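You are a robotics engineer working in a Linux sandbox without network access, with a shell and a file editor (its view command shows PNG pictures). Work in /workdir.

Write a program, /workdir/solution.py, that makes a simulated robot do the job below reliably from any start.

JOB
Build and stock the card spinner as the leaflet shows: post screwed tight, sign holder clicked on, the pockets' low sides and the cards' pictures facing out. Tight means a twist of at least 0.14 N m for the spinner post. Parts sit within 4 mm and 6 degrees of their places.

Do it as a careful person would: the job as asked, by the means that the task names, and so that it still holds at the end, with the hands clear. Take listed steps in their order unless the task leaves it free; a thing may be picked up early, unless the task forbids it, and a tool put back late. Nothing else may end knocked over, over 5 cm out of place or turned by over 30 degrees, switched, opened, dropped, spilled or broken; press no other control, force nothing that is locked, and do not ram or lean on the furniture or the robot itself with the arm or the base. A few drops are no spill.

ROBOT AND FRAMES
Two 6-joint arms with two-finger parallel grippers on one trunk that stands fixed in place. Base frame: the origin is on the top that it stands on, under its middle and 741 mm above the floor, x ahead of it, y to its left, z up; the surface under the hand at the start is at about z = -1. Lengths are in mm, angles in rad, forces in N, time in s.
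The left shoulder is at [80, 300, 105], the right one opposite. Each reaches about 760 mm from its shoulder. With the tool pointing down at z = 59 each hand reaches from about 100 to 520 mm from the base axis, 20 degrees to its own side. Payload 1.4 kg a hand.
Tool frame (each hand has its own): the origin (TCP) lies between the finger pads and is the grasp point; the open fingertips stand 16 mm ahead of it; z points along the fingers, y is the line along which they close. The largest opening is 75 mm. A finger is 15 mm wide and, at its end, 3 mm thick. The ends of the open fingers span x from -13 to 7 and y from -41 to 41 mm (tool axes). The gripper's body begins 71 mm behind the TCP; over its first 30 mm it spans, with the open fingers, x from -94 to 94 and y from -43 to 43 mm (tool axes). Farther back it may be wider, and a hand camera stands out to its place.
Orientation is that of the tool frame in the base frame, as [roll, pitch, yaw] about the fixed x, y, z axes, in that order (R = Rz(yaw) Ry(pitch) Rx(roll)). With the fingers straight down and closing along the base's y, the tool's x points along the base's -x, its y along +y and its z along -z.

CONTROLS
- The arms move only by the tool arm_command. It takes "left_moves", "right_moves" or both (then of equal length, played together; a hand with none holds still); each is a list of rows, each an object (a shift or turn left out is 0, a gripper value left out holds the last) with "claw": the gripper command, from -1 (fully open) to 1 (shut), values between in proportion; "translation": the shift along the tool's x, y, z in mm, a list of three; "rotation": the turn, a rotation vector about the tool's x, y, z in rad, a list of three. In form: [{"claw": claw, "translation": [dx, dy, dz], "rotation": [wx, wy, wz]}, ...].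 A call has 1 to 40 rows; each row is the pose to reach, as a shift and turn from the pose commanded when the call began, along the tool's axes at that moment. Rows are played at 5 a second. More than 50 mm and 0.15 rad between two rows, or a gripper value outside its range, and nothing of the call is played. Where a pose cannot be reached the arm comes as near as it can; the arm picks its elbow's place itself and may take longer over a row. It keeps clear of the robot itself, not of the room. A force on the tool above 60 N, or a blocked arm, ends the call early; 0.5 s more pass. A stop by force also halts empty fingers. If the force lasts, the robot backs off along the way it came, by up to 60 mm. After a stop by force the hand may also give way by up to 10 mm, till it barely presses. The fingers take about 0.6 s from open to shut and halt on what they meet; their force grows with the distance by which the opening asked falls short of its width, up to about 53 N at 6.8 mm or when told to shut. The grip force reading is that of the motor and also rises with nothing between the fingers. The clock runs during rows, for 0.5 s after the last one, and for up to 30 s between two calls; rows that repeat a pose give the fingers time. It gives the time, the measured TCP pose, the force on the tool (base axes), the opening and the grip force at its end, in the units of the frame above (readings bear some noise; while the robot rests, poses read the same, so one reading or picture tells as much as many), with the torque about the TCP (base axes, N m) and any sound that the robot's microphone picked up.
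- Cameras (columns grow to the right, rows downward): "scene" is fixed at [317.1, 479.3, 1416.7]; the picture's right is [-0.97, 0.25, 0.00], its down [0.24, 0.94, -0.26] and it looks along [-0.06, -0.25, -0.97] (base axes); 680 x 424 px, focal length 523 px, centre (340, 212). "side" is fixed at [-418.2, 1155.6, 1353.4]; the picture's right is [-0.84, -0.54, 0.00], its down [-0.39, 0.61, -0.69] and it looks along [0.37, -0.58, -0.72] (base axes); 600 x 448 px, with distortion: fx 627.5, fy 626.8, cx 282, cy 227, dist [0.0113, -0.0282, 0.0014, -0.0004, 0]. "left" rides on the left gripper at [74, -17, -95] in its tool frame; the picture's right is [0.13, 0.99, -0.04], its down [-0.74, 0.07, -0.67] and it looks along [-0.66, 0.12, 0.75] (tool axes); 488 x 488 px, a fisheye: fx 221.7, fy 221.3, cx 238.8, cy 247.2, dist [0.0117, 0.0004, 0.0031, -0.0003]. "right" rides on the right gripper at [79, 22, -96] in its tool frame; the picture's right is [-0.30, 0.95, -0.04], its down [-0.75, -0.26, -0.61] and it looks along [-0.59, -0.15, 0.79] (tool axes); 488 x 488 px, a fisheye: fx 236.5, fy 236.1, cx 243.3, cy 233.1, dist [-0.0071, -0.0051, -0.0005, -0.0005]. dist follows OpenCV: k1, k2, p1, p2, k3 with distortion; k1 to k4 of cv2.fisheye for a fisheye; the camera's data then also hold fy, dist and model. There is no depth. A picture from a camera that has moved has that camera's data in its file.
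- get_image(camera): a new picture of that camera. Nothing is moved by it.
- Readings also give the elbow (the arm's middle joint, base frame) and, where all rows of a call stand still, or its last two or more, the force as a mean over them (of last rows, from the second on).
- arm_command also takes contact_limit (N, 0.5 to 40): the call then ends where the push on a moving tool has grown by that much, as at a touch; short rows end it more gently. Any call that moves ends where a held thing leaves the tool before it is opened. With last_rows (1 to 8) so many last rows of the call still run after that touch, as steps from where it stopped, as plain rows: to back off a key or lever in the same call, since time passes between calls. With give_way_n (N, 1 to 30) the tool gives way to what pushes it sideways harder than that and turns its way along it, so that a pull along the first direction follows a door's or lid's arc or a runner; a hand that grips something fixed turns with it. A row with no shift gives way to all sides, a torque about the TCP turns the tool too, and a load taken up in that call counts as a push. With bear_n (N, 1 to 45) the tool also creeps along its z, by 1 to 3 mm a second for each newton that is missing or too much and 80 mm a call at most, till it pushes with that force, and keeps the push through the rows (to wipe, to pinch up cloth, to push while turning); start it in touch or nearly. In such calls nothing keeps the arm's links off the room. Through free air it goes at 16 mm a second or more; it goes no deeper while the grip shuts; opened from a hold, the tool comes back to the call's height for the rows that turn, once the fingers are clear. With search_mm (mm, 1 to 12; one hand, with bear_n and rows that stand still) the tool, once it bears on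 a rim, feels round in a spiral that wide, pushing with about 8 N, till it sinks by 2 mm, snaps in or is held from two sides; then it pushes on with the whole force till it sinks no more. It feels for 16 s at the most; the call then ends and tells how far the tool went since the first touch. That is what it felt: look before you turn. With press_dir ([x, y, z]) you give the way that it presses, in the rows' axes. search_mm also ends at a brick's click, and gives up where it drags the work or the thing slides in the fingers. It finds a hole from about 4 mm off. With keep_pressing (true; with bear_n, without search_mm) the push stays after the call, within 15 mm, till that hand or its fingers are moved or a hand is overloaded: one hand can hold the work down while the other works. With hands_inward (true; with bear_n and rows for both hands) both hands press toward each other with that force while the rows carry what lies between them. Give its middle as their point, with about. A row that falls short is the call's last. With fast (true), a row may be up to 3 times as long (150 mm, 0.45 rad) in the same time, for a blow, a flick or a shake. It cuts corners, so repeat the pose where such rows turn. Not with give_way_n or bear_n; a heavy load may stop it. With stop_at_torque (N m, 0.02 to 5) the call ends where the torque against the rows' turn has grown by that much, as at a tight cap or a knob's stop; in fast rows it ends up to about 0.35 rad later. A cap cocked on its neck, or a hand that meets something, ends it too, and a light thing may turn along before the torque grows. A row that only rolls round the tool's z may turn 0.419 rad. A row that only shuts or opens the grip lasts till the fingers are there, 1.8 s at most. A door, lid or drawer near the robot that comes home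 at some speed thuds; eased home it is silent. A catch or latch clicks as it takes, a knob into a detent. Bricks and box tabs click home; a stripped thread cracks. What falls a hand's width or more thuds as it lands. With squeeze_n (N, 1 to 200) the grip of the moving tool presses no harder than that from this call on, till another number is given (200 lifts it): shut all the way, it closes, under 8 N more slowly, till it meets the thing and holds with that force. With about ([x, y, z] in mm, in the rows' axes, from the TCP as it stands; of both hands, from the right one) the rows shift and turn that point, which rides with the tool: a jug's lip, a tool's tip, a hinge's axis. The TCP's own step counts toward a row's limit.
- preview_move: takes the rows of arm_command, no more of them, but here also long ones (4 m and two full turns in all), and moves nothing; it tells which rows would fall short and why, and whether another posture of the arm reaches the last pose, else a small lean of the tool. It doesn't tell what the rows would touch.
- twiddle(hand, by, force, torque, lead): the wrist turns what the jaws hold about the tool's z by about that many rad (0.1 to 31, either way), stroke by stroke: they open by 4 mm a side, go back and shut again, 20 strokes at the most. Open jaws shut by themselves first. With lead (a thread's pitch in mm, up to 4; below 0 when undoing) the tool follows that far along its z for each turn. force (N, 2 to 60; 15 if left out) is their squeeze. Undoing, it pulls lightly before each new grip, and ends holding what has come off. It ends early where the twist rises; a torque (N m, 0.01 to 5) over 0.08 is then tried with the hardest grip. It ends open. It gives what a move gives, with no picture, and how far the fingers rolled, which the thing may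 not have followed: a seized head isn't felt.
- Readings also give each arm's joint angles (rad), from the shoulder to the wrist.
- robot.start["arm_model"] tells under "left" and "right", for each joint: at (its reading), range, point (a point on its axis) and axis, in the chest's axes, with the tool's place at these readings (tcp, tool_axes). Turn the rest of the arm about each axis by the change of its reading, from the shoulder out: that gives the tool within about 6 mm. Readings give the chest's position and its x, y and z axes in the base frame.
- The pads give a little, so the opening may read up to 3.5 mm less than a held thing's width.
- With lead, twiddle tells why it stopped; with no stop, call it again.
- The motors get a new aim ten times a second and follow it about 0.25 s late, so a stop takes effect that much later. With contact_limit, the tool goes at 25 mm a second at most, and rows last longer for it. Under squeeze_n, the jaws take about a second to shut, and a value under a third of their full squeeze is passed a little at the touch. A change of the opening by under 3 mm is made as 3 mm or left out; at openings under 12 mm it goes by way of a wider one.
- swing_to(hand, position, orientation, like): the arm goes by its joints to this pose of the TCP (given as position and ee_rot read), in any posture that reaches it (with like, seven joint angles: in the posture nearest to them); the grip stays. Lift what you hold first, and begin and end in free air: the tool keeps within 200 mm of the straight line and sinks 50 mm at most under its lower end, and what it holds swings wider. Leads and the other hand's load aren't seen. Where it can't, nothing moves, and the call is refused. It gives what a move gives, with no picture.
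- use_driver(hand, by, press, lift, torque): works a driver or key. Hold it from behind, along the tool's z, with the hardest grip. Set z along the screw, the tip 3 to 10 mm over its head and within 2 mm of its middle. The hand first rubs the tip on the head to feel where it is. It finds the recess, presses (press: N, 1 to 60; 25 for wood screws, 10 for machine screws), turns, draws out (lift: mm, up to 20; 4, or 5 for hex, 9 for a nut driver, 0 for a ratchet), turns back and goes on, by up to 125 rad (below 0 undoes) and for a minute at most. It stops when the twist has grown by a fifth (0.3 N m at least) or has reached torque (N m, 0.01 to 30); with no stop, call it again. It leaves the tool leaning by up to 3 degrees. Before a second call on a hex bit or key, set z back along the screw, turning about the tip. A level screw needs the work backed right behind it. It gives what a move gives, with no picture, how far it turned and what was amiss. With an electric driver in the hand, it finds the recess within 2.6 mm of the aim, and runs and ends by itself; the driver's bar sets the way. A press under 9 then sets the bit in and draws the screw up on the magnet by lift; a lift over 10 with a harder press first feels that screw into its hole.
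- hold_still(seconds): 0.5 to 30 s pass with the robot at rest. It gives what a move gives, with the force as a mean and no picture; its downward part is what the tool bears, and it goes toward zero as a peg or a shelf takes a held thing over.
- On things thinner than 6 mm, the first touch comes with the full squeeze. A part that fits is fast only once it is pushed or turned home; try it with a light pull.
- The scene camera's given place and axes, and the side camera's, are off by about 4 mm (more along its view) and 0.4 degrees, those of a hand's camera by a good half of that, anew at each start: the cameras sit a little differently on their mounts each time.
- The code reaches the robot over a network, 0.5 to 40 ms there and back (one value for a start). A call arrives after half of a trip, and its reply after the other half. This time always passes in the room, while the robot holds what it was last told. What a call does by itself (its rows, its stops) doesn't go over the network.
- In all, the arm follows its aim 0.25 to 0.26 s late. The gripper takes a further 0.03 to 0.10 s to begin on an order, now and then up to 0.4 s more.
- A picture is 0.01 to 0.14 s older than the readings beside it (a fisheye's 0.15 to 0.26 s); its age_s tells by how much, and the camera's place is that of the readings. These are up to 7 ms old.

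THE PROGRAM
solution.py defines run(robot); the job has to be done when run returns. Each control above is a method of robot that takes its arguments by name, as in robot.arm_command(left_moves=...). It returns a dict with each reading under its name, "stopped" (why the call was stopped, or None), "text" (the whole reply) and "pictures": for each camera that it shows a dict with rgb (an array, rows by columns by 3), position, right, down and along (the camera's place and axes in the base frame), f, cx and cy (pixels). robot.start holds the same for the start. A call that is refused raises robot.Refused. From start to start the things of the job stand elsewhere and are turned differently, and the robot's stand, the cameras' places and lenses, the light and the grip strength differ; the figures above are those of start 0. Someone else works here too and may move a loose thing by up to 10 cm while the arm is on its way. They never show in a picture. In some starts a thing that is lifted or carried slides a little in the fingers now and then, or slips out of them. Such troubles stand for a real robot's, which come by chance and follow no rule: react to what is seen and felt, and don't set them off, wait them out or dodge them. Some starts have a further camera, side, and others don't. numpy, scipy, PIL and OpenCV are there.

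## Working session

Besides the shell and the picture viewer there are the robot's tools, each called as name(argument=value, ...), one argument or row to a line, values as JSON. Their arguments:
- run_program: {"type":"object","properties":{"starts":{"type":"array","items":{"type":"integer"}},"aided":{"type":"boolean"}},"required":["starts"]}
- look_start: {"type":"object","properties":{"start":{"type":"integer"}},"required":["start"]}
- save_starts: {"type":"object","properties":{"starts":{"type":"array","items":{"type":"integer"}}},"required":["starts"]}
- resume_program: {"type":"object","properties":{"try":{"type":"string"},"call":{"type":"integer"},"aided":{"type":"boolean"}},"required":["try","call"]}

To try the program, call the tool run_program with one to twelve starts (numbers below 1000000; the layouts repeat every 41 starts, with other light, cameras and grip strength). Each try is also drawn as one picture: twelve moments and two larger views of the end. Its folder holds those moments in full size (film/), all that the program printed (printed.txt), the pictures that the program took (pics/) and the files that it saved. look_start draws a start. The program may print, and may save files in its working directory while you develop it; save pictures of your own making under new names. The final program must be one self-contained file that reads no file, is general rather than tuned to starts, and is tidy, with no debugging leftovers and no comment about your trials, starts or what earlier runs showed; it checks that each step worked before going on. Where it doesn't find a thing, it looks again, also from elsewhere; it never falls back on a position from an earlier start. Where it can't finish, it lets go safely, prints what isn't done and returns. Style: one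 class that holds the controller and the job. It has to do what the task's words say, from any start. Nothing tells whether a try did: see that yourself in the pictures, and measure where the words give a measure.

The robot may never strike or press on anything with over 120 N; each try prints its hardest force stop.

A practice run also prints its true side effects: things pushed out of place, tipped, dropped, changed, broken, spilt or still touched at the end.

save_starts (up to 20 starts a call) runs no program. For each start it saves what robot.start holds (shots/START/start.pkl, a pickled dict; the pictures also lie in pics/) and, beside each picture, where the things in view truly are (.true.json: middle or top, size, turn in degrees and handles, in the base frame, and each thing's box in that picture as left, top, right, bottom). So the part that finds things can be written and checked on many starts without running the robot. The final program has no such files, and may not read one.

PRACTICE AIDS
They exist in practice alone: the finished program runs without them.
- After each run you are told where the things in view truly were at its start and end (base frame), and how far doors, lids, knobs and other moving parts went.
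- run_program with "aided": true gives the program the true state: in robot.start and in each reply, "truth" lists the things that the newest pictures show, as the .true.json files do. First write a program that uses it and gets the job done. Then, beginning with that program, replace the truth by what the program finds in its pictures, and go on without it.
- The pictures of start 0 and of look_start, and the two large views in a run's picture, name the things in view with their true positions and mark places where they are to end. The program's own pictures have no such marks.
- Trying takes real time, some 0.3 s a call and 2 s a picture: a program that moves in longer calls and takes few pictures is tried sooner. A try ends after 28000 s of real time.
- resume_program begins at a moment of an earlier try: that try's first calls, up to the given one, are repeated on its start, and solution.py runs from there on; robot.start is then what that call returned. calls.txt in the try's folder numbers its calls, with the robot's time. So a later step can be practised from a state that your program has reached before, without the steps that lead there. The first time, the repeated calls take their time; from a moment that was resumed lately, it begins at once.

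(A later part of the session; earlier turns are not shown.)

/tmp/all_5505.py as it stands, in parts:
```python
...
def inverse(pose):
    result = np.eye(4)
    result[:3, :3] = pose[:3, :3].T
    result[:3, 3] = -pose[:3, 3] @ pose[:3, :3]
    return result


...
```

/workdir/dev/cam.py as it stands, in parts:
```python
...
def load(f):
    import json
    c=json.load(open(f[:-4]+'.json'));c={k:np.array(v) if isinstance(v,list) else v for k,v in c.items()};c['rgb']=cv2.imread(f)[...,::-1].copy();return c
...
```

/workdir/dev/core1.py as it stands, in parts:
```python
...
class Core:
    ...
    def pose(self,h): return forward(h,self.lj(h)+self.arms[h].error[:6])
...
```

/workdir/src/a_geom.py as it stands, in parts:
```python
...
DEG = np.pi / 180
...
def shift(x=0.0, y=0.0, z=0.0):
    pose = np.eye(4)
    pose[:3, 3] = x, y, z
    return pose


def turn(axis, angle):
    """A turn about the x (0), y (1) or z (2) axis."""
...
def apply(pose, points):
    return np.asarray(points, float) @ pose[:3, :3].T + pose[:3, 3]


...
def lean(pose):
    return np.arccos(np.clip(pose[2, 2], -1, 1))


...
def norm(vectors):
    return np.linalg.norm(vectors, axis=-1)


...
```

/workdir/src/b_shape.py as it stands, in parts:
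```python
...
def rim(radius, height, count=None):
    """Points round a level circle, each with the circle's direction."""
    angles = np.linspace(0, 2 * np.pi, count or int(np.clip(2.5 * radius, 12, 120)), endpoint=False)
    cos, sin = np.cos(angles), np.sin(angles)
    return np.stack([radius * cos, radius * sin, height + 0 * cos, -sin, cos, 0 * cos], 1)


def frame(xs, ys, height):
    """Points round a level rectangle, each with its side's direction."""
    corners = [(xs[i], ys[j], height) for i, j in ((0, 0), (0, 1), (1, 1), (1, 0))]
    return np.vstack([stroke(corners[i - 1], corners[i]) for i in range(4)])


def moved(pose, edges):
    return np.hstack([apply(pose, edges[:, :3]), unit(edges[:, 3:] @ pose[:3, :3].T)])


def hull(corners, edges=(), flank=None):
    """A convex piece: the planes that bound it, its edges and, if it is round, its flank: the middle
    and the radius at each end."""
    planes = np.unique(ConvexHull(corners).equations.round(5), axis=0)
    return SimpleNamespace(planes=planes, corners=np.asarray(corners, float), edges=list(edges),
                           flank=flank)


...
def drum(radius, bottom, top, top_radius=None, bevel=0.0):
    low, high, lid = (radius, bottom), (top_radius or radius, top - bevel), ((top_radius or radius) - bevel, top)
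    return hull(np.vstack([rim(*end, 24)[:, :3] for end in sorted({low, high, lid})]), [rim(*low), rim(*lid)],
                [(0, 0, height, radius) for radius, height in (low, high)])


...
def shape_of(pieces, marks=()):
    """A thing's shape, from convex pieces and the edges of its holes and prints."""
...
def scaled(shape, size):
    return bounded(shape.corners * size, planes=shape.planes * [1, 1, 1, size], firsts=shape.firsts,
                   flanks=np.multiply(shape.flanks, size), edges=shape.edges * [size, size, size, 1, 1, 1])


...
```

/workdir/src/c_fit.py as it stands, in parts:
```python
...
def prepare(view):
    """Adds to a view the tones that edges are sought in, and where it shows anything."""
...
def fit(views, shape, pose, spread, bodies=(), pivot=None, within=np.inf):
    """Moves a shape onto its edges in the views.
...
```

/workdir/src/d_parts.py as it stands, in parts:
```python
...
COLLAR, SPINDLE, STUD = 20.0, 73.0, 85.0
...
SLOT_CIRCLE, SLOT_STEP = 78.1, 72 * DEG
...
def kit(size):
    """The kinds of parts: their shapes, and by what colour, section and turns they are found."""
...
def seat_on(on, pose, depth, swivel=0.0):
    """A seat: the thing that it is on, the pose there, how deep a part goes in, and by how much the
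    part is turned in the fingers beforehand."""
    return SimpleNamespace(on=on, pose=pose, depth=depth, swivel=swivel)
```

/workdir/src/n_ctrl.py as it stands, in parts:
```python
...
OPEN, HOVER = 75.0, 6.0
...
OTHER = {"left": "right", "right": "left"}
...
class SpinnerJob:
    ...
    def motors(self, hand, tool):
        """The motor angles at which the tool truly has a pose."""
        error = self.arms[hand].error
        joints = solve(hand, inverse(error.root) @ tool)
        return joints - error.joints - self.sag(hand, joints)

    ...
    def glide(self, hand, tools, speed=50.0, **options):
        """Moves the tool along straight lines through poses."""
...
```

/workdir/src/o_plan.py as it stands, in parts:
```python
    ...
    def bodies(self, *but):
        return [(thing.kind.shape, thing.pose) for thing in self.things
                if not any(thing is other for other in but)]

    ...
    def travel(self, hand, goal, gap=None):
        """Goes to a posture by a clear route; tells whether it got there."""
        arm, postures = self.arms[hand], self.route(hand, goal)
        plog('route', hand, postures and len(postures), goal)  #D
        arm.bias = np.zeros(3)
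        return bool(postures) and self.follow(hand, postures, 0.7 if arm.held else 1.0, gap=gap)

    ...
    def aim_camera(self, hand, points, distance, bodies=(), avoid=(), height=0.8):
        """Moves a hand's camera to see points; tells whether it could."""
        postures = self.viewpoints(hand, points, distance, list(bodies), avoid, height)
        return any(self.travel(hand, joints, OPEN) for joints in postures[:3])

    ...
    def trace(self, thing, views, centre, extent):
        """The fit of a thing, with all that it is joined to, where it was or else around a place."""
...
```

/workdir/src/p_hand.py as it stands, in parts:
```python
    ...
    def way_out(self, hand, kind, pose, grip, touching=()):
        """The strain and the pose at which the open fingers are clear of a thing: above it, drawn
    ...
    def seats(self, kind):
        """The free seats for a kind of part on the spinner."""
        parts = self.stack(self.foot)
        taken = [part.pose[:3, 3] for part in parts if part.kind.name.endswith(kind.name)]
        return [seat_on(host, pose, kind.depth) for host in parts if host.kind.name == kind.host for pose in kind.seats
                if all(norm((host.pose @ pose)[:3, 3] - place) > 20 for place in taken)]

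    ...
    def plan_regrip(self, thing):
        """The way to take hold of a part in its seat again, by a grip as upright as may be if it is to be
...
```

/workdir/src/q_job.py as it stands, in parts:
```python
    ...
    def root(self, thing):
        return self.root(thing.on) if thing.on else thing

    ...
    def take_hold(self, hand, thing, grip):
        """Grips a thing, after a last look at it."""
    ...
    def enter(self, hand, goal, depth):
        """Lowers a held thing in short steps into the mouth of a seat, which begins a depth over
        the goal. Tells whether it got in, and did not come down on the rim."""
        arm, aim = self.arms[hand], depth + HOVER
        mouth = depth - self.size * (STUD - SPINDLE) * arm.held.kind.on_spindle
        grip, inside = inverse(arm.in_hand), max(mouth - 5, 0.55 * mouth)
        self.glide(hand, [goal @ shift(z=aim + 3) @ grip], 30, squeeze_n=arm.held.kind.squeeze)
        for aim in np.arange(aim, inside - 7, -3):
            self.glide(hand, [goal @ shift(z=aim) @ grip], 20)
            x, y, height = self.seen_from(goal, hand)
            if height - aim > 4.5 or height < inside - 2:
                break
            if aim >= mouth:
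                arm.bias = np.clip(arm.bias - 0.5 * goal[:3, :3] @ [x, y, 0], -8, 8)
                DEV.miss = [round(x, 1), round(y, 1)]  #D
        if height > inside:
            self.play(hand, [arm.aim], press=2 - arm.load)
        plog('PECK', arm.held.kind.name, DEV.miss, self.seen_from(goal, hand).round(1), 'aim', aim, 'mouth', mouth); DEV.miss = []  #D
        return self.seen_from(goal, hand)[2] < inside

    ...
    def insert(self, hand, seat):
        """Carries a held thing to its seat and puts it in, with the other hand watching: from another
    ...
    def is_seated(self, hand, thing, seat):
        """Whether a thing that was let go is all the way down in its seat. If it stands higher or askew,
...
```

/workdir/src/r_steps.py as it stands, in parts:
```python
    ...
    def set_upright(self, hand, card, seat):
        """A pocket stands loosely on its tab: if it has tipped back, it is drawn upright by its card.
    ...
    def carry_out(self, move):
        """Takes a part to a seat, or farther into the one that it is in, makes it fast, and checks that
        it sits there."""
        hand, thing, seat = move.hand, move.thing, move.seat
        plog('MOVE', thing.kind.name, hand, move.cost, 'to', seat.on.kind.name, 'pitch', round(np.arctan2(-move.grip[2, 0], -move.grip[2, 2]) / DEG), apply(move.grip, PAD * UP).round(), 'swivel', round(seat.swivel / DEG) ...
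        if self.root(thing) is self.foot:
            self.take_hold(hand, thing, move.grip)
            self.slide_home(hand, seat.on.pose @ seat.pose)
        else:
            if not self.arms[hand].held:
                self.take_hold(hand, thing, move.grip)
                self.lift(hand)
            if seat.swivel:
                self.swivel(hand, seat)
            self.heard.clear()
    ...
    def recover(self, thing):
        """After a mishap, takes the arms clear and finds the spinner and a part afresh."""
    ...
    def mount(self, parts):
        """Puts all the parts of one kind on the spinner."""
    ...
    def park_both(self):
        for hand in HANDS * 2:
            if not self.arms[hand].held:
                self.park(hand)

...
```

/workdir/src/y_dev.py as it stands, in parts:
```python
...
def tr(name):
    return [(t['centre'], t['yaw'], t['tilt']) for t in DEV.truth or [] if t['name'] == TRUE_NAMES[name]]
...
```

View /workdir/dev/v.png

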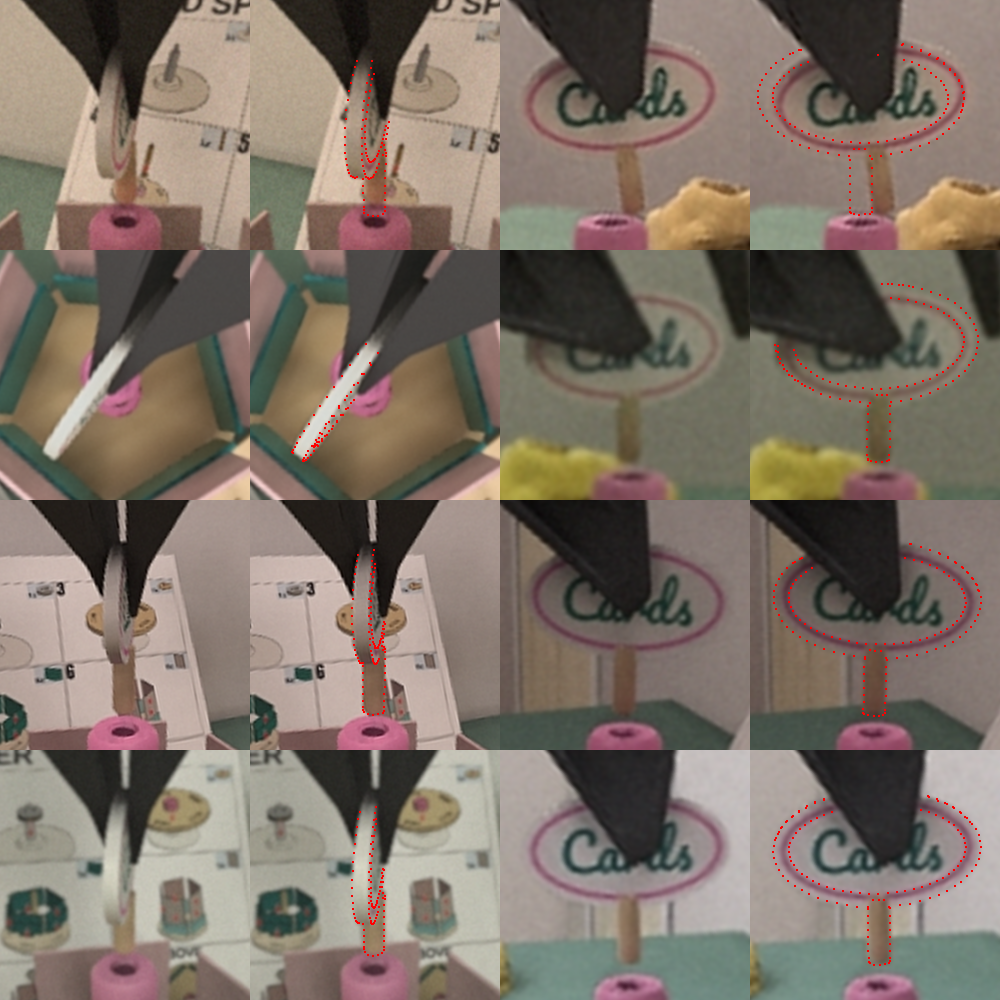

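```bash
cd /workdir/dev; cat > t105.py <<'E'
from lib import *
np.set_printoptions(precision=2,suppress=True,linewidth=200)
def S(rim_=(37,21),rings=((32.7,16.5),(34.7,18.5)),t=2.2,z=42,r=4,top=24,n=60):
    ov=[moved(shift(x,0,z)@np.diag([1,*radii,1])@turn(1,np.pi/2),rim(1,0,n if radii is rim_ else 60)) for radii in (rim_,*rings) for x in (-t,t)]
    return shape_of([hull(np.vstack(ov[:2])[::2,:3],ov[:2]),drum(r,0,top)],ov[2:])
def T(R=100.4,h=18.6,hole=6.8,disc=15.5,hub=37.6,lo=0,n=None,hn=None):
    slot=frame((-5.2,5.2),(-21,21),0);slots=[turn(2,i*SLOT_STEP)@shift(SLOT_CIRCLE,0,disc) for i in range(5)]
    return shape_of([drum(R,lo,disc),drum(h,disc,hub)],[moved(p,slot) for p in slots]+[rim(hole,hub,n)])
name=sys.argv[1];names=sys.argv[3:][int(sys.argv[2])::2];VAR={n:eval(n) for n in names}
E={n:[] for n in names};runs=sorted(glob.glob(f'/tmp/{name}/*.pkl'))[-70:]
for f in runs:
    Q=pickle.load(open(f,'rb'));K=kit(Q[0]['size']);rel0=inverse(Q[min(1,len(Q)-1)]['pads'])@Q[min(1,len(Q)-1)]['start']
    Q=Q[-2:]
    for s in Q: [prepare(v) for v in s['views']]
    for n in names:
        sh=scaled(VAR[n],Q[0]['size']);rel=rel0
        for s in Q:
            F=fit(s['views'],sh,s['pads']@rel,[1.5,1,1.5,.006,.025,.036 if name=='turntable' else .006,0],[(K[m].shape,p) for m,p in s['others'] if m in K],s['pads']);rel=inverse(s['pads'])@F.pose
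        E[n].append([*apply(F.pose,K[name].shape.middle)-s['true'],F.share,lean(F.pose)/DEG-s['tilt']])
for k,e in E.items():
    e=np.array(e);l=norm(e[:,:2]);m=np.median(e,0);print(k,'median',m[:3],'share %.3f'%e[:,3].mean(),'min %.2f'%np.percentile(e[:,3],3),'lateral',np.percentile(l,[50,80,90,97]),'n>1.5',(l>1.5).sum(),'z bad',(abs(e[:,2]-m[2])>2).sum(),'tilt bad',(abs(e[:,4])>2).sum(),[runs[i][-7:-4] for i in np.argsort(-l)[:3]])
E
cat > tune <<'E'
#!/bin/bash
export OMP_NUM_THREADS=1 OPENBLAS_NUM_THREADS=1; cd /workdir/dev; n=$1; shift
python3 t105.py $n 0 "$@" > /tmp/a0 & python3 t105.py $n 1 "$@" > /tmp/a1; wait; cat /tmp/a0 /tmp/a1
E
chmod +x tune; time ./tune sign "S(rings=((31.5,16),))" "S()" "S(rings=((32,16),(34,18)))" "S(rings=((33.3,17),(35.3,19)))" "S(rings=((32.7,16.5),))" "S(rings=((32,16),(34.7,18.5)))" "S(z=42.7)" "S(z=41.3)"
```

```text
S(rings=((31.5,16),)) median [ 0.26 -0.03 -0.17] share 0.557 min 0.43 lateral [0.62 0.98 1.21 2.08] n>1.5 3 z bad 1 tilt bad 0 ['516', '362', '349']
S(rings=((32,16),(34,18))) median [ 0.21 -0.03 -0.2 ] share 0.528 min 0.43 lateral [0.65 1.03 1.28 2.07] n>1.5 4 z bad 1 tilt bad 2 ['516', '362', '349']
S(rings=((32.7,16.5),)) median [-0.21  0.05  0.24] share 0.504 min 0.43 lateral [0.67 1.11 1.51 2.13] n>1.5 8 z bad 1 tilt bad 1 ['516', '362', '245']
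S(z=42.7) median [-0.11 -0.01 -0.1 ] share 0.499 min 0.42 lateral [0.65 1.1  1.51 2.27] n>1.5 7 z bad 3 tilt bad 1 ['516', '524', '499']
S() median [-0.04  0.03  0.04] share 0.508 min 0.42 lateral [0.71 1.11 1.41 2.04] n>1.5 7 z bad 2 tilt bad 1 ['516', '362', '349']
S(rings=((33.3,17),(35.3,19))) median [-0.06  0.01  0.36] share 0.500 min 0.43 lateral [0.66 1.26 1.56 2.02] n>1.5 9 z bad 4 tilt bad 0 ['516', '499', '362']
S(rings=((32,16),(34.7,18.5))) median [ 0.19 -0.03 -0.11] share 0.541 min 0.44 lateral [0.59 0.98 1.2  2.01] n>1.5 3 z bad 1 tilt bad 2 ['516', '362', '349']
S(z=41.3) median [-0.03  0.02  0.45] share 0.510 min 0.43 lateral [0.79 1.37 1.88 2.3 ] n>1.5 11 z bad 0 tilt bad 5 ['516', '362', '499']
real	0m43.218s
user	1m16.154s
sys	0m6.995s
```

```bash
cd /workdir/dev; time ./tune sign "S(rings=((31.5,16),(34.5,18.5)))" "S(rings=((31.2,15.5),))" "S(rings=((31.2,15.5),(34.7,18.7)))" "S(rim_=(36,20),rings=((31.5,16),))" "S(rim_=(35,19),rings=((31.5,16),))" "S(rim_=(37,21),rings=((31.5,15.7),(35,19)),n=30)"; time ./tune turntable "T()" "T(h=18.1)" "T(hole=7.4)" "T(R=99.9)" "T(disc=15)" "T(hub=37)" "T(lo=.6)" "T(h=19.1)"
```

```text
S(rings=((31.5,16),(34.5,18.5))) median [ 0.28 -0.06 -0.19] share 0.555 min 0.44 lateral [0.6  1.01 1.18 2.09] n>1.5 4 z bad 1 tilt bad 0 ['516', '362', '349']
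S(rings=((31.2,15.5),(34.7,18.7))) median [ 0.32 -0.06 -0.23] share 0.539 min 0.44 lateral [0.65 1.01 1.18 1.51] n>1.5 3 z bad 1 tilt bad 1 ['516', '349', '245']
S(rim_=(35,19),rings=((31.5,16),)) median [ 0.35  0.07 -0.2 ] share 0.577 min 0.45 lateral [0.68 1.06 1.27 1.54] n>1.5 3 z bad 1 tilt bad 0 ['516', '450', '336']
S(rings=((31.2,15.5),)) median [ 0.28 -0.05 -0.29] share 0.545 min 0.44 lateral [0.66 1.07 1.22 1.56] n>1.5 3 z bad 1 tilt bad 1 ['516', '349', '245']
S(rim_=(36,20),rings=((31.5,16),)) median [ 0.2  -0.   -0.41] share 0.520 min 0.45 lateral [0.67 1.06 1.25 1.44] n>1.5 2 z bad 0 tilt bad 1 ['516', '334', '450']
S(rim_=(37,21),rings=((31.5,15.7),(35,19)),n=30) median [ 0.34 -0.06 -0.27] share 0.556 min 0.42 lateral [0.59 1.03 1.13 1.35] n>1.5 1 z bad 0 tilt bad 0 ['516', '362', '498']
T() median [ 0.34  0.29 -1.52] share 0.605 min 0.47 lateral [0.95 1.57 2.17 2.62] n>1.5 16 z bad 0 tilt bad 0 ['501', '525', '446']
T(hole=7.4) median [ 0.33  0.27 -1.52] share 0.604 min 0.46 lateral [0.97 1.57 2.16 2.63] n>1.5 17 z bad 0 tilt bad 0 ['501', '525', '446']
T(disc=15) median [ 0.28  0.31 -1.14] share 0.617 min 0.47 lateral [0.94 1.6  2.19 2.7 ] n>1.5 18 z bad 0 tilt bad 0 ['525', '501', '412']
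T(lo=.6) median [ 0.33  0.27 -1.54] share 0.618 min 0.49 lateral [0.94 1.54 2.17 2.64] n>1.5 16 z bad 0 tilt bad 0 ['501', '525', '446']
T(h=18.1) median [ 0.34  0.27 -1.51] share 0.591 min 0.46 lateral [0.89 1.55 2.13 2.53] n>1.5 16 z bad 0 tilt bad 0 ['501', '525', '446']
T(R=99.9) median [ 0.21  0.36 -1.35] share 0.598 min 0.46 lateral [0.91 1.63 2.23 2.77] n>1.5 17 z bad 0 tilt bad 0 ['525', '501', '446']
T(hub=37) median [ 0.35  0.28 -1.48] share 0.605 min 0.46 lateral [0.97 1.6  2.22 2.64] n>1.5 19 z bad 0 tilt bad 0 ['501', '525', '446']
T(h=19.1) median [ 0.32  0.28 -1.51] share 0.603 min 0.47 lateral [0.96 1.59 2.18 2.6 ] n>1.5 17 z bad 0 tilt bad 0 ['525', '501', '446']
real	0m35.543s
user	1m1.858s
sys	0m5.424s

real	1m14.356s
user	2m15.861s
sys	0m9.555s
```

```bash
cd /workdir; grep -n "def trace" -A62 src/o_plan.py; cat exp/e13.py exp/e10.py exp/e20.py; cat build.sh
```

```text
319:    def trace(self, thing, views, centre, extent):
320-        """The fit of a thing, with all that it is joined to, where it was or else around a place."""
321-        shape, bodies = self.as_one(thing)
322-        kind = SimpleNamespace(**{**vars(thing.kind), "shape": shape})
323-        if thing is self.turntable and thing.on:
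324-            kind.attitudes = [turn(2, angle * DEG) for angle in range(0, 360, 18)]
325-        leaning = 0.04 * (thing is not self.foot and not thing.on)
326-        spread = np.array([4, 4, 4, leaning, leaning, 0.08 * (len(kind.yaws) * len(kind.attitudes) > 1), 0])
327-        poses = [thing.pose, upright(thing.pose[:3, 3], heading(thing.pose))]
328-        found = [fit(views, shape, pose, spread, bodies) for pose in poses[:1 + (lean(thing.pose) > DEG)]]
329-        for each in [kind] + [self.kinds["fallen post"]] * (thing is self.post):
330-            found += filter(None, [self.seek(each, views, bodies, centre, extent)])
331-        plog('TRACE', kind.name, np.array([each.share for each in found]))  #D
332-        best = max(found, key=lambda each: each.share + 0.04 * (each is found[0]))
333-        return fit(views, shape, best.pose, spread / 2, bodies)
334-
335-    def find_again(self, root):
336-        """Looks at a thing on the top from several sides; if it is not there, seeks it all over the top."""
337-        mark = self.turntable if self.turntable.on is root else max(self.stack(root), key=lambda part: bool(part.kind.colour))
338-        floor, views = self.floor, []
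339-        height = floor + 4 + mark.pose[2, 3] - root.pose[2, 3]
340-        for middle, extent in ((mark.pose[:2, 3], (130, 130)), (TOP_MIDDLE, TOP_EXTENT)):
341-            self.floor += 70    # it may stand anywhere
342-            for hand in HANDS:
343-                place = np.r_[middle, height] + [0, np.sign(ARM_ROOT[hand][1]) * (extent[1] - extent[0]) / 2, 40]
344-                if not self.arms[hand].held:
345-                    views += self.views_around(hand, place, 3 if hand == self.nearer_hand(place) else 1, 190 + extent[0] / 2)
346-                    self.park(hand)
347-                views.append(self.look(hand))
348-            self.floor = floor
349-            found = self.trace(mark, views, np.r_[middle, height], extent)
350-            plog('FOUND', mark.kind.name, found.share, found.count, (difference(found.pose, mark.pose) * [1, 1, 1, 57, 57, 57]).round(1), dev_err(mark.kind, found.pose, [t for v in views for t in v.truth or []]))  #D
351-            if found.share > 0.3:
352-                self.relocate(root, righted(found.pose @ inverse(mark.pose) @ root.pose))
353-                if root is self.bearing:
354-                    self.ground(root, views)
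355-                return
356-        raise RuntimeError(f"the {root.kind.name} is lost or has fallen over")
def experiment(job):
    restore(job); job.build()
def experiment(job):
    job.survey(); dev_world(job); dev_state(job, 'survey'); job.build()
def experiment(job):
    restore(job); job.mount([job.post]); print('post home', job.post.home)
#!/bin/bash
# build.sh experiment.py [run state] -> dev build ; build.sh -> final build
cd /workdir
if [ -n "$2" ]; then python3 dev/embed.py $2 $3; else echo > exp/blob.py; fi
if [ -n "$1" ]; then cat src/[a-w]_*.py src/y_dev.py exp/blob.py "$1" > solution.py; else cat src/[a-x]_*.py | grep -v '#D$' > solution.py; fi
python3 -m py_compile solution.py
```

```bash
cd /workdir; cat > /tmp/e.py <<'E'
import sys; sys.path.insert(0,'/workdir/dev'); from ed import *
sub('r_steps.py','''        """Takes a part to a seat, or farther into the one that it is in, makes it fast, and checks that
        it sits there."""
        hand, thing, seat = move.hand, move.thing, move.seat
''','''        """Takes a part to a seat, or farther into the one that it is in, makes it fast, and checks that
        it sits there. What is cocked on the spindle's shoulder is taken off first."""
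        hand, thing, seat = move.hand, move.thing, move.seat
        cocked = thing.kind.on_spindle and (thing.pose - seat.on.pose @ seat.pose)[2, 3] > seat.depth - 25
''')
sub('r_steps.py','''        if self.root(thing) is self.foot:
            self.take_hold(hand, thing, move.grip)''','''        if self.root(thing) is self.foot and not cocked:
            self.take_hold(hand, thing, move.grip)''')
E
python3 /tmp/e.py; rm -rf /tmp/turntable /tmp/sign; ./build.sh exp/e13.py 064_start500 mishap164; cat > exp/e21.py <<'E'
def experiment(job):
    restore(job); job.recover(job.bearing); job.mount([job.bearing]); print('bearing home', job.bearing.home)
E
./build.sh exp/e21.py 064_start500 mishap164
```

```text
064_start500 call 164
064_start500 call 164
```

resume_program(
  try="064_start500",
  call=164,
  aided=true,
)

```text
start 500: the program ran to its end; ended at 720 s after 361 calls; force stops 0; side effects: none; picture: runs/065_start500/film.png
truly, at the start (base frame, mm): thrust bearing middle [200.0, 410.0, 11.0], turned -67.0 degrees; spinner turntable middle [264.0, 540.0, 24.0], turned -69.0 degrees; oval sign middle [352.0, 454.0, 35.0], turned 87.0 degrees; card pocket middle [201.0, 48.0, 37.0], turned 93.0 degrees; sleeved greeting middle [202.0, -51.0, 66.0], turned -87.0 degrees; card pocket middle [242.0, 50.0, 37.0], turned 93.0 degrees; sleeved greeting middle [243.0, -49.0, 66.0], turned -87.0 degrees; card pocket middle [283.0, 52.0, 37.0], turned 93.0 degrees; sleeved greeting middle [284.0, -48.0, 66.0], turned -87.0 degrees; card pocket middle [323.0, 54.0, 37.0], turned -86.0 degrees; sleeved greeting middle [325.0, -46.0, 66.0], turned -87.0 degrees; card pocket middle [364.0, 56.0, 37.0], turned 93.0 degrees; sleeved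 greeting middle [366.0, -44.0, 66.0], turned -87.0 degrees; spinner post middle [320.0, 405.0, 58.0], turned 114.0 degrees; sign holder middle [249.0, 413.0, 20.0], turned 36.0 degrees; turntable board middle [266.0, 508.0, 10.0], turned -86.0 degrees
truly, at the end (base frame, mm): thrust bearing middle [300.0, 220.0, 22.0], turned 96.0 degrees; spinner turntable middle [264.0, 540.0, 24.0], turned -69.0 degrees; oval sign middle [352.0, 454.0, 35.0], turned 87.0 degrees; card pocket middle [201.0, 48.0, 37.0], turned 93.0 degrees; sleeved greeting middle [202.0, -51.0, 66.0], turned -87.0 degrees; card pocket middle [242.0, 50.0, 37.0], turned 93.0 degrees; sleeved greeting middle [243.0, -49.0, 66.0], turned -87.0 degrees; card pocket middle [283.0, 52.0, 37.0], turned 93.0 degrees; sleeved greeting middle [284.0, -48.0, 66.0], turned -87.0 degrees; card pocket middle [323.0, 54.0, 37.0], turned -86.0 degrees; sleeved greeting middle [325.0, -46.0, 66.0], turned -87.0 degrees; card pocket middle [364.0, 56.0, 37.0], turned 93.0 degrees; sleeved greeting middle [366.0, -44.0, 66.0], turned -87.0 degrees; spinner post middle [320.0, 405.0, 58.0], turned 114.0 degrees; sign holder middle [249.0, 413.0, 20.0], turned 36.0 degrees; tea towel middle [270.0, -343.0, 20.0], its own corners [[279.0, -471.0, 0.0], [322.0, -329.0, 1.0], [238.0, -253.0, 0.0], [179.0, -417.0, 0.0]], 22% lying open
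Looking again: the bearing does not go in.
bearing home True
```

```bash
cd /workdir; dev/tt 065_start500 "^(MOVE|fit|stack own|PECK|ROCK|HOME|SLID|LIFT|DONE|MISHAP|FOUND)" 150
```

```text
FOUND foot 0.38 1704 0.6 0.8 -0.8 0. 0. -0. err -3.9 1.8 -1.5 tilt 0.0/0
MOVE bearing left 0 to foot pitch 0 0. 0. 11. swivel 0 call 186 t 331.9
LIFT bearing 8. 0.2 18.5 -0.7 0.7 -1.9
LIFT bearing -1.9 1.3 -14.1 4.1 0.8 16.6
stack own err -4. 2.8 -0.6 tilt 0.0/0 anchor
fit 0 bearing 200 202 share 0.37 206 d -1.2 0.1 -1.2 -0.1 -0.4 -0. err -4.1 2.1 -3.4 tilt 0.6/21
fit 1 bearing 200 202 share 0.37 0.56 212 d -3.4 0.6 1.3 0.1 2.6 -0. err -3.9 1.5 -0.6 tilt 18.4/21
SLID bearing 1.09 1.65 1. 0.7 3.1 16.4 -9.3 0. 
stack own err -4.7 2.4 -0.8 tilt 0.0/0 anchor
fit 2 bearing 207 209 share 0.56 213 d -0.4 0.1 0.6 0.1 0.7 -0. err -4.9 1.2 -1.2 tilt 0.9/3
fit 3 bearing 207 209 share 0.34 0.57 215 d -2.3 0.1 -3.8 0.1 0.5 -0. err -5.1 0.9 -1.4 tilt 0.7/3
PECK bearing -0.2 -0.6 0.1 -1.2 42.1 aim 36.49 mouth 46.88
PECK bearing 0.2 -0.1 -0.4 -0.2 42.2 aim 36.49 mouth 46.88
PECK bearing -0.4 -0.7 -0. 1.9 42.1 aim 36.49 mouth 46.88
stack own err -5.3 2. -1.1 tilt 0.0/0 anchor
fit 4 bearing 249 251 share 0.56 205 d 0.6 -0.1 -0.4 0.1 0.3 -0. err -4.6 2.1 -0.6 tilt 0.5/3
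fit 5 bearing 249 251 share 0.32 0.57 208 d -1.6 -0. -4.4 0.1 -0.1 -0. err -4.9 1.4 -1. tilt 0.4/3
stack own err -4.4 1.8 -1.3 tilt 0.0/0 anchor
fit 6 bearing 256 258 share 0.6 203 d -0.2 0.1 0.3 0.1 0.1 -0. err -4.7 1.6 -1. tilt 0.3/2
fit 7 bearing 256 258 share 0.34 0.6 203 d -0.2 0.1 0.3 0.1 0.1 -0. err -4.7 1.6 -1. tilt 0.3/2
stack own err -4.7 1.5 -1.1 tilt 0.0/0 anchor
fit 8 bearing 264 266 share 0.63 203 d 0.3 -0. -0.6 0. 0.2 -0. err -4.7 1.5 -0.4 tilt 0.5/2
fit 9 bearing 264 266 share 0.27 0.63 203 d 0.3 -0. -0.6 0. 0.2 -0. err -4.7 1.5 -0.4 tilt 0.5/2
PECK bearing -0.6 0.0 0.3 -0.9 43. aim 36.49 mouth 46.88
PECK bearing 0.4 -0.6 -0.2 -0.4 43. aim 36.49 mouth 46.88
PECK bearing -0.3 -0.2 0.5 0.6 42.8 aim 36.49 mouth 46.88
stack own err -5. 2. -1.1 tilt 0.0/0 anchor
fit 10 bearing 312 314 share 0.59 206 d 0. -0.2 0.6 0. 0.2 -0. err -4.9 2. -1. tilt 1.1/3
fit 11 bearing 312 314 share 0.34 0.59 206 d 0. -0.2 0.6 0. 0.2 -0. err -4.9 2. -1. tilt 1.1/3
stack own err -4.8 1.5 -1.2 tilt 0.0/0 anchor
fit 12 bearing 320 322 share 0.6 208 d -0. -0.2 -0.3 0.1 0.2 -0. err -4.3 1.9 -0.6 tilt 0.5/2
fit 13 bearing 320 322 share 0.3 0.6 208 d -0. -0.2 -0.3 0.1 0.2 -0. err -4.3 1.9 -0.6 tilt 0.5/2
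PECK bearing 0.1 -0.5 0.3 -1.1 42.8 aim 36.49 mouth 46.88
PECK bearing 0.3 -0.3 -0.2 -1.1 42.5 aim 36.49 mouth 46.88
PECK bearing -0.2 -0.3 -0.5 0.1 46. aim 39.49 mouth 46.88
stack own err -5.3 3.2 -1.1 tilt 0.0/0 anchor
fit 14 bearing 361 363 share 0.61 237 d -0.6 0.2 0.4 0. -0.2 -0. err -4.8 2. -0.5 tilt 0.3/2
fit 15 bearing 361 363 share 0.26 0.61 237 d -2.4 0.2 -4.2 0. -0.3 -0. err -4.8 1.8 -0.6 tilt 0.3/2
stack own err -5. 2.2 -0.9 tilt 0.0/0 anchor
fit 16 bearing 368 370 share 0.6 239 d 0.2 -0.1 -0.4 0. 0.2 -0. err -4.1 2. -0.9 tilt 0.2/2
fit 17 bearing 368 370 share 0.43 0.61 239 d -1.6 -0.1 -4.9 0. 0.1 -0. err -4.2 1.8 -1. tilt 0.1/2
stack own err -4.9 2.6 -1.2 tilt 0.0/0 anchor
fit 18 bearing 379 381 share 0.61 240 d 0.1 -0.2 0.4 0. 0.1 -0. err -4.6 2.1 -0.5 tilt 0.3/2
fit 19 bearing 379 381 share 0.29 0.61 240 d 0.1 -0.2 0.4 0. 0.1 -0. err -4.6 2.1 -0.5 tilt 0.3/2
PECK bearing 0.4 0.0 0.1 -1.5 42.5 aim 36.49 mouth 46.88
PECK bearing 0.1 0.0 -1. 0.5 42.5 aim 36.49 mouth 46.88
PECK bearing -0.1 0.6 1.5 -0.9 42.8 aim 36.49 mouth 46.88
stack own err -5.6 2.3 -0.9 tilt 0.0/0 anchor
fit 20 bearing 421 423 share 0.6 239 d -0. 0. -0.4 0. -0.2 -0. err -4.6 2.9 -0.4 tilt 0.6/2
fit 21 bearing 421 423 share 0.26 0.6 239 d -0. 0. -0.4 0. -0.2 -0. err -4.6 2.9 -0.4 tilt 0.6/2
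stack own err -5.3 1.8 -1. tilt 0.0/0 anchor
fit 22 bearing 431 433 share 0.58 234 d 0.2 0.2 -0.1 0. 0.2 -0. err -4.3 2.3 -1.1 tilt 0.4/2
fit 23 bearing 431 433 share 0.26 0.58 235 d -1.7 0.2 -4.6 0. 0.2 -0. err -4.4 2. -1.3 tilt 0.4/2
PECK bearing -0.1 0.5 0.2 -0.4 46. aim 39.49 mouth 46.88
PECK bearing -0.1 0.1 0. 1.3 42.7 aim 36.49 mouth 46.88
PECK bearing 0.4 -0.8 1. 0.2 46. aim 39.49 mouth 46.88
MISHAP the bearing does not go in call 468
FOUND foot 0.4 553 -0.4 0.3 -0.4 -0. 0. -0. err -4.6 2.1 -1.4 tilt 0.0/0
MOVE bearing left 0.07 to foot pitch 20 2. -0. 6. swivel 0 call 478 t 657.3
stack own err -4.2 2.9 -0.9 tilt 0.0/0 anchor
fit 24 bearing 482 484 share 0.53 209 d 0.1 -0.6 0.1 0. 0.5 -0. err -5. 2.3 -0.7 tilt 0.8/1
fit 25 bearing 482 484 share 0.25 0.57 227 d -4. -0.2 -1.5 0. 0. -0. err -1.7 1.7 -2.8 tilt 0.4/1
stack own err -4.3 2.4 -0.6 tilt 0.0/0 anchor
fit 26 bearing 491 493 share 0.56 211 d 0.1 0.6 -0.1 -0. 0. 0. err -4.8 2.2 -0.3 tilt 0.1/1
fit 27 bearing 491 493 share 0.25 0.56 211 d 0.1 0.6 -0.1 -0. 0. 0. err -4.8 2.2 -0.3 tilt 0.1/1
PECK bearing 1.0 0.3 0. 0.3 38.5 aim 36.49 mouth 46.88
HOME 0.5 -0.1 2.4 7.16
stack own err -4.7 1.8 -0.5 tilt 0.0/0 anchor
fit 28 bearing 521 523 share 0.61 245 d 0. 0.1 -0. 0.1 -0.1 -0. err -4.8 1.7 -0.9 tilt 0.1/0
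fit 29 bearing 521 523 share 0.61 0.61 245 d 0.1 0.1 -4.9 0. -0.1 -0. err -4.8 1.7 -0.8 tilt 0.1/0
DONE bearing 0.61 245 0.61 0. 0.1 -0. 0.1 -0.1 -0. err -4.7 1.8 -0.9 tilt 0.0/0 set
```

```bash
cd /workdir; python3 - <<'E'
import glob,re,numpy as np
for name in ('bearing','turntable'):
    print(name)
    for f in sorted(glob.glob('runs/0[456]*/trace.txt')):
        D=[]
        for l in open(f):
            if l.startswith('PECK '+name):
                m=re.search(r'\] \[([^\]]*)\] aim (\S+) mouth (\S+)',l)
                if m: D.append(round(float(m.group(3))-float(m.group(1).split()[2]),1))
        if len(D)>1: print(' ',f.split('/')[1],D)
E
dev/tt 065_start500 "^stack [0-9]" 120 | head -24
```

```text
bearing
  041_start239 [2.9, -2.5, 4.0, 7.5]
  052_start354 [3.8, 8.3]
  061_start466 [4.2, 1.1, 8.6]
  064_start496 [4.6, 1.9, 2.0, 3.5, -0.2, 3.9, 5.1]
  064_start514 [4.3, 4.5, 4.1, 5.2]
  065_start500 [4.8, 4.7, 4.8, 3.9, 3.9, 4.1, 4.1, 4.4, 0.9, 4.4, 4.4, 4.1, 0.9, 4.2, 0.9, 8.4]
turntable
  041_start239 [3.7, 6.4]
  043_start245 [2.2, 2.3, 2.1, 9.7]
  043_start274 [1.8, 10.3]
  049_start245 [2.0, 1.8, 1.8, 1.3, 1.5, 7.5]
  050_start334 [0.7, 0.8, 8.3]
  050_start342 [2.3, 8.8]
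  052_start345 [0.3, 0.6, 0.5, 9.9]
  059_start446 [1.2, 8.5]
  059_start450 [1.4, 1.2, 7.0]
  062_start498 [2.6, 2.9, 3.1, 3.6, 3.4, 3.6, 8.6]
  062_start501 [2.6, 7.0]
  062_start509 [1.5, 1.6, 1.6, 0.4, 0.4, 9.2]
  064_start525 [1.9, 1.9, 2.2, 2.2, 2.0, 2.0, 1.9, 7.5]
```

```bash
cd /workdir; cat > /tmp/e.py <<'E'
import sys; sys.path.insert(0,'/workdir/dev'); from ed import *
sub('q_job.py','''        arm, aim = self.arms[hand], depth + HOVER
        mouth = depth - self.size * (STUD - SPINDLE) * arm.held.kind.on_spindle
        grip, inside = inverse(arm.in_hand), max(mouth - 5, 0.55 * mouth)
        self.glide(hand, [goal @ shift(z=aim + 3) @ grip], 30, squeeze_n=arm.held.kind.squeeze)''','''        arm, kind, aim = self.arms[hand], self.arms[hand].held.kind, depth + HOVER
        mouth = depth - self.size * (STUD - SPINDLE) * kind.on_spindle
        grip, inside = inverse(arm.in_hand), mouth - min(5, 0.45 * mouth, 0.35 * kind.shape.corners[:, 2].max())
        self.glide(hand, [goal @ shift(z=aim + 3) @ grip], 30, squeeze_n=kind.squeeze)''')
E
python3 /tmp/e.py; dev/tt 064_start503 "^(STATE|MOVE card|DONE card)" 120 | tail -22; cat dev/embed.py; cat exp/blob.py | cut -c1-200
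```

```text
STATE pocket1 696
MOVE card left 1.67 to pocket pitch 40 0. 0. 98. swivel 0 call 696 t 1213.0
DONE card 0.66 157 0.47 0.3 -0.1 0.4 -0. 1.7 -1. err -0.8 1.5 -3.7 yaw 1 tilt 3.0/1 set
STATE card5 741
MOVE card left 2.33 to pocket pitch 40 0. 0. 98. swivel 0 call 741 t 1304.4
DONE card 0.66 103 0.48 1. -0.1 0.1 -0.5 2.3 0.7 err -2.8 1.8 -5. yaw 1 tilt 3.0/1 set
STATE card4 795
STATE card3s 815
MOVE card left 2.1 to pocket pitch 40 0. 0. 98. swivel 0 call 815 t 1455.0
DONE card 0.5 188 0.55 -1.7 -0.2 0.6 0. 4.8 1. err -6.3 -2. -3.6 yaw 0 tilt 3.0/6 set
STATE card3 858
STATE card2s 876
MOVE card left 2.28 to pocket pitch 40 0. 0. 98. swivel 0 call 876 t 1577.0
DONE card 0.38 146 0.43 -2. -1.1 -3.5 0.7 5.4 -0.1 err -6.1 -3. -3.7 yaw 1 tilt 3.0/6 set
STATE card2 919
STATE card1s 940
MOVE card left 2.62 to pocket pitch 40 0. 0. 79. swivel 0 call 940 t 1715.2
DONE card 0.53 153 0.52 0.1 -1.2 1.3 0.3 3. -0.6 err 0.9 0.3 -3.4 yaw 0 tilt 3.0/0 set
STATE card1 992
STATE holder1 1042
STATE sign1s 1059
STATE sign1 1103
import sys,pickle,lzma,base64,glob,re
run=glob.glob('/workdir/runs/'+sys.argv[1])[0];tag=sys.argv[2]
d=pickle.load(open(f'{run}/state_{tag}.pkl','rb'))
import numpy as np
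from scipy.spatial import KDTree
d.pop('kinds')
for t in d['things']: t.kind=t.kind.name
d['clutter']=KDTree(np.unique((d['clutter'].data/8).round(),axis=0)*8)
call=[int(l.split()[2]) for l in open(run+'/trace.txt') if l.startswith('STATE '+tag+' ')][-1]
open('/workdir/exp/blob.py','w').write('def restore(job): dev_load(job, %r, %d)\n'%(base64.b64encode(lzma.compress(pickle.dumps(d))),call))
print(run.split('/')[-1],'call',call)
def restore(job): dev_load(job, b'/Td6WFoAAATm1rRGAgAhARYAAAB0L+Wj4MQoN+xdAEABDm9Cq6ZPGwgufQnklHMQ87/tNGsenvaUW38hDzqWd+mhKyXh9YH5Ooz0cvVdRhIpk1vgSohx8Stfmi8fnea1u9aJBP212gaBPe+H5Om3LWchGOk7L+hFX3pKLL
```

```bash
cd /workdir; cat > exp/e22.py <<'E'
def experiment(job):
    restore(job)
    for card in [c for c in job.cards if c.home]:
        k = job.kinds['card']; seat = seat_on(card.on, k.seats[0], k.depth); card.kind = k; card.pose = seat.on.pose @ seat.pose
        card.move.seat = seat; m = card.move = job.plan_regrip(card); print('card', card.pose[:3, 3], m.cost)
        if m.cost < 20:
            job.travel(m.hand, job.motors(m.hand, job.way_out(m.hand, k, card.pose, m.grip, [card])[1]), k.opening)
            job.aim_camera(OTHER[m.hand], apply(card.pose, [(8, y, 30) for y in (-40, 0, 40)]), 180, job.bodies(), [apply(card.pose, (0, y, 80)) for y in (-250, 250)], 0.4)
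            print(job.is_seated(m.hand, card, seat), tr('pocket')); print(job.set_upright(m.hand, card, seat), tr('pocket'))
            job.park_both()
        card.kind = job.kinds['stocked card']
E
./build.sh exp/e22.py 064_start503 card2
```

```text
064_start503 call 919
```

resume_program(
  try="064_start503",
  call=919,
  aided=true,
)

```text
start 503: the program ran to its end; ended at 1804 s after 50 calls; force stops 0; side effects: none; picture: runs/066_start503/film.png
truly, at the start (base frame, mm): thrust bearing middle [195.0, 355.0, 13.0], turned 149.0 degrees; spinner turntable middle [293.0, 479.0, 26.0], turned -32.0 degrees; oval sign middle [360.0, 339.0, 38.0], turned 82.0 degrees; card pocket middle [253.0, -48.0, 41.0], turned 97.0 degrees; sleeved greeting middle [263.0, -156.0, 72.0], turned -83.0 degrees; card pocket middle [297.0, -42.0, 41.0], turned -82.0 degrees; sleeved greeting middle [307.0, -150.0, 72.0], turned -83.0 degrees; card pocket middle [342.0, -37.0, 41.0], turned 97.0 degrees; sleeved greeting middle [352.0, -145.0, 72.0], turned -83.0 degrees; card pocket middle [386.0, -31.0, 41.0], turned -83.0 degrees; sleeved greeting middle [396.0, -140.0, 72.0], turned -83.0 degrees; card pocket middle [430.0, -26.0, 41.0], turned 97.0 degrees; sleeved greeting middle [440.0, -134.0, 72.0], turned -83.0 degrees; spinner post middle [317.0, 346.0, 64.0], turned 85.0 degrees; sign holder middle [248.0, 347.0, 22.0], turned -94.0 degrees; spinner foot middle [387.0, 182.0, 40.0], turned -52.0 degrees
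truly, at the end (base frame, mm): thrust bearing middle [387.0, 182.0, 24.0], turned 48.0 degrees; spinner turntable middle [388.0, 182.0, 47.0], turned -57.0 degrees; oval sign middle [360.0, 339.0, 38.0], turned 82.0 degrees; card pocket middle [407.0, 109.0, 68.0], turned 15.0 degrees; sleeved greeting middle [465.0, 176.0, 104.0], turned 87.0 degrees; card pocket middle [415.0, 253.0, 68.0], turned 158.0 degrees; sleeved greeting middle [414.0, 252.0, 104.0], turned 158.0 degrees; card pocket middle [463.0, 178.0, 68.0], turned 87.0 degrees; sleeved greeting middle [407.0, 107.0, 104.0], turned 15.0 degrees; card pocket middle [330.0, 230.0, 68.0], turned -129.0 degrees; sleeved greeting middle [322.0, 140.0, 104.0], turned -57.0 degrees; card pocket middle [324.0, 141.0, 68.0], turned -57.0 degrees; sleeved greeting middle [440.0, -134.0, 72.0], turned -83.0 degrees; spinner post middle [388.0, 182.0, 125.0], turned -162.0 degrees; sign holder middle [248.0, 347.0, 22.0], turned -94.0 degrees; tea towel middle [342.0, -420.0, 20.0], its own corners [[359.0, -548.0, 0.0], [394.0, -404.0, 1.0], [306.0, -332.0, 0.0], [256.0, -499.0, 0.0]], 22% lying open
card [460.32 177.54  42.82] 10.281745305682792
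True [([407.0, 109.0, 68.0], 14.0, 0), ([416.0, 252.0, 68.0], 158.0, 0), ([463.0, 177.0, 68.0], 86.0, 0), ([330.0, 230.0, 68.0], -129.0, 0), ([327.0, 144.0, 68.0], -58.0, 5)]
True [([407.0, 109.0, 68.0], 14.0, 0), ([416.0, 252.0, 68.0], 158.0, 0), ([463.0, 177.0, 68.0], 86.0, 0), ([330.0, 230.0, 68.0], -129.0, 0), ([327.0, 144.0, 68.0], -58.0, 5)]
card [410.04 250.99  42.36] 2.2891273527676352
True [([407.0, 109.0, 68.0], 14.0, 0), ([416.0, 252.0, 68.0], 158.0, 0), ([463.0, 177.0, 68.0], 86.0, 0), ([330.0, 230.0, 68.0], -129.0, 0), ([327.0, 144.0, 68.0], -58.0, 5)]
True [([407.0, 109.0, 68.0], 14.0, 0), ([416.0, 252.0, 68.0], 158.0, 0), ([463.0, 177.0, 68.0], 86.0, 0), ([330.0, 230.0, 68.0], -129.0, 0), ([327.0, 144.0, 68.0], -58.0, 5)]
card [403.99 110.17  43.11] 3.3485432738495735
True [([407.0, 109.0, 68.0], 14.0, 0), ([416.0, 252.0, 68.0], 158.0, 0), ([463.0, 177.0, 68.0], 86.0, 0), ([330.0, 230.0, 68.0], -129.0, 0), ([327.0, 144.0, 68.0], -58.0, 5)]
True [([407.0, 109.0, 68.0], 14.0, 0), ([416.0, 252.0, 68.0], 158.0, 0), ([463.0, 177.0, 68.0], 86.0, 0), ([330.0, 230.0, 68.0], -129.0, 0), ([327.0, 144.0, 68.0], -58.0, 5)]
card [321.83 141.66  44.82] 2.0472610484899576
True [([407.0, 109.0, 68.0], 14.0, 0), ([416.0, 252.0, 68.0], 158.0, 0), ([463.0, 177.0, 68.0], 86.0, 0), ([330.0, 230.0, 68.0], -129.0, 0), ([327.0, 144.0, 68.0], -58.0, 5)]
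True [([407.0, 109.0, 68.0], 15.0, 0), ([415.0, 253.0, 68.0], 158.0, 0), ([463.0, 178.0, 68.0], 87.0, 0), ([330.0, 230.0, 68.0], -129.0, 0), ([324.0, 141.0, 68.0], -57.0, 0)]
```

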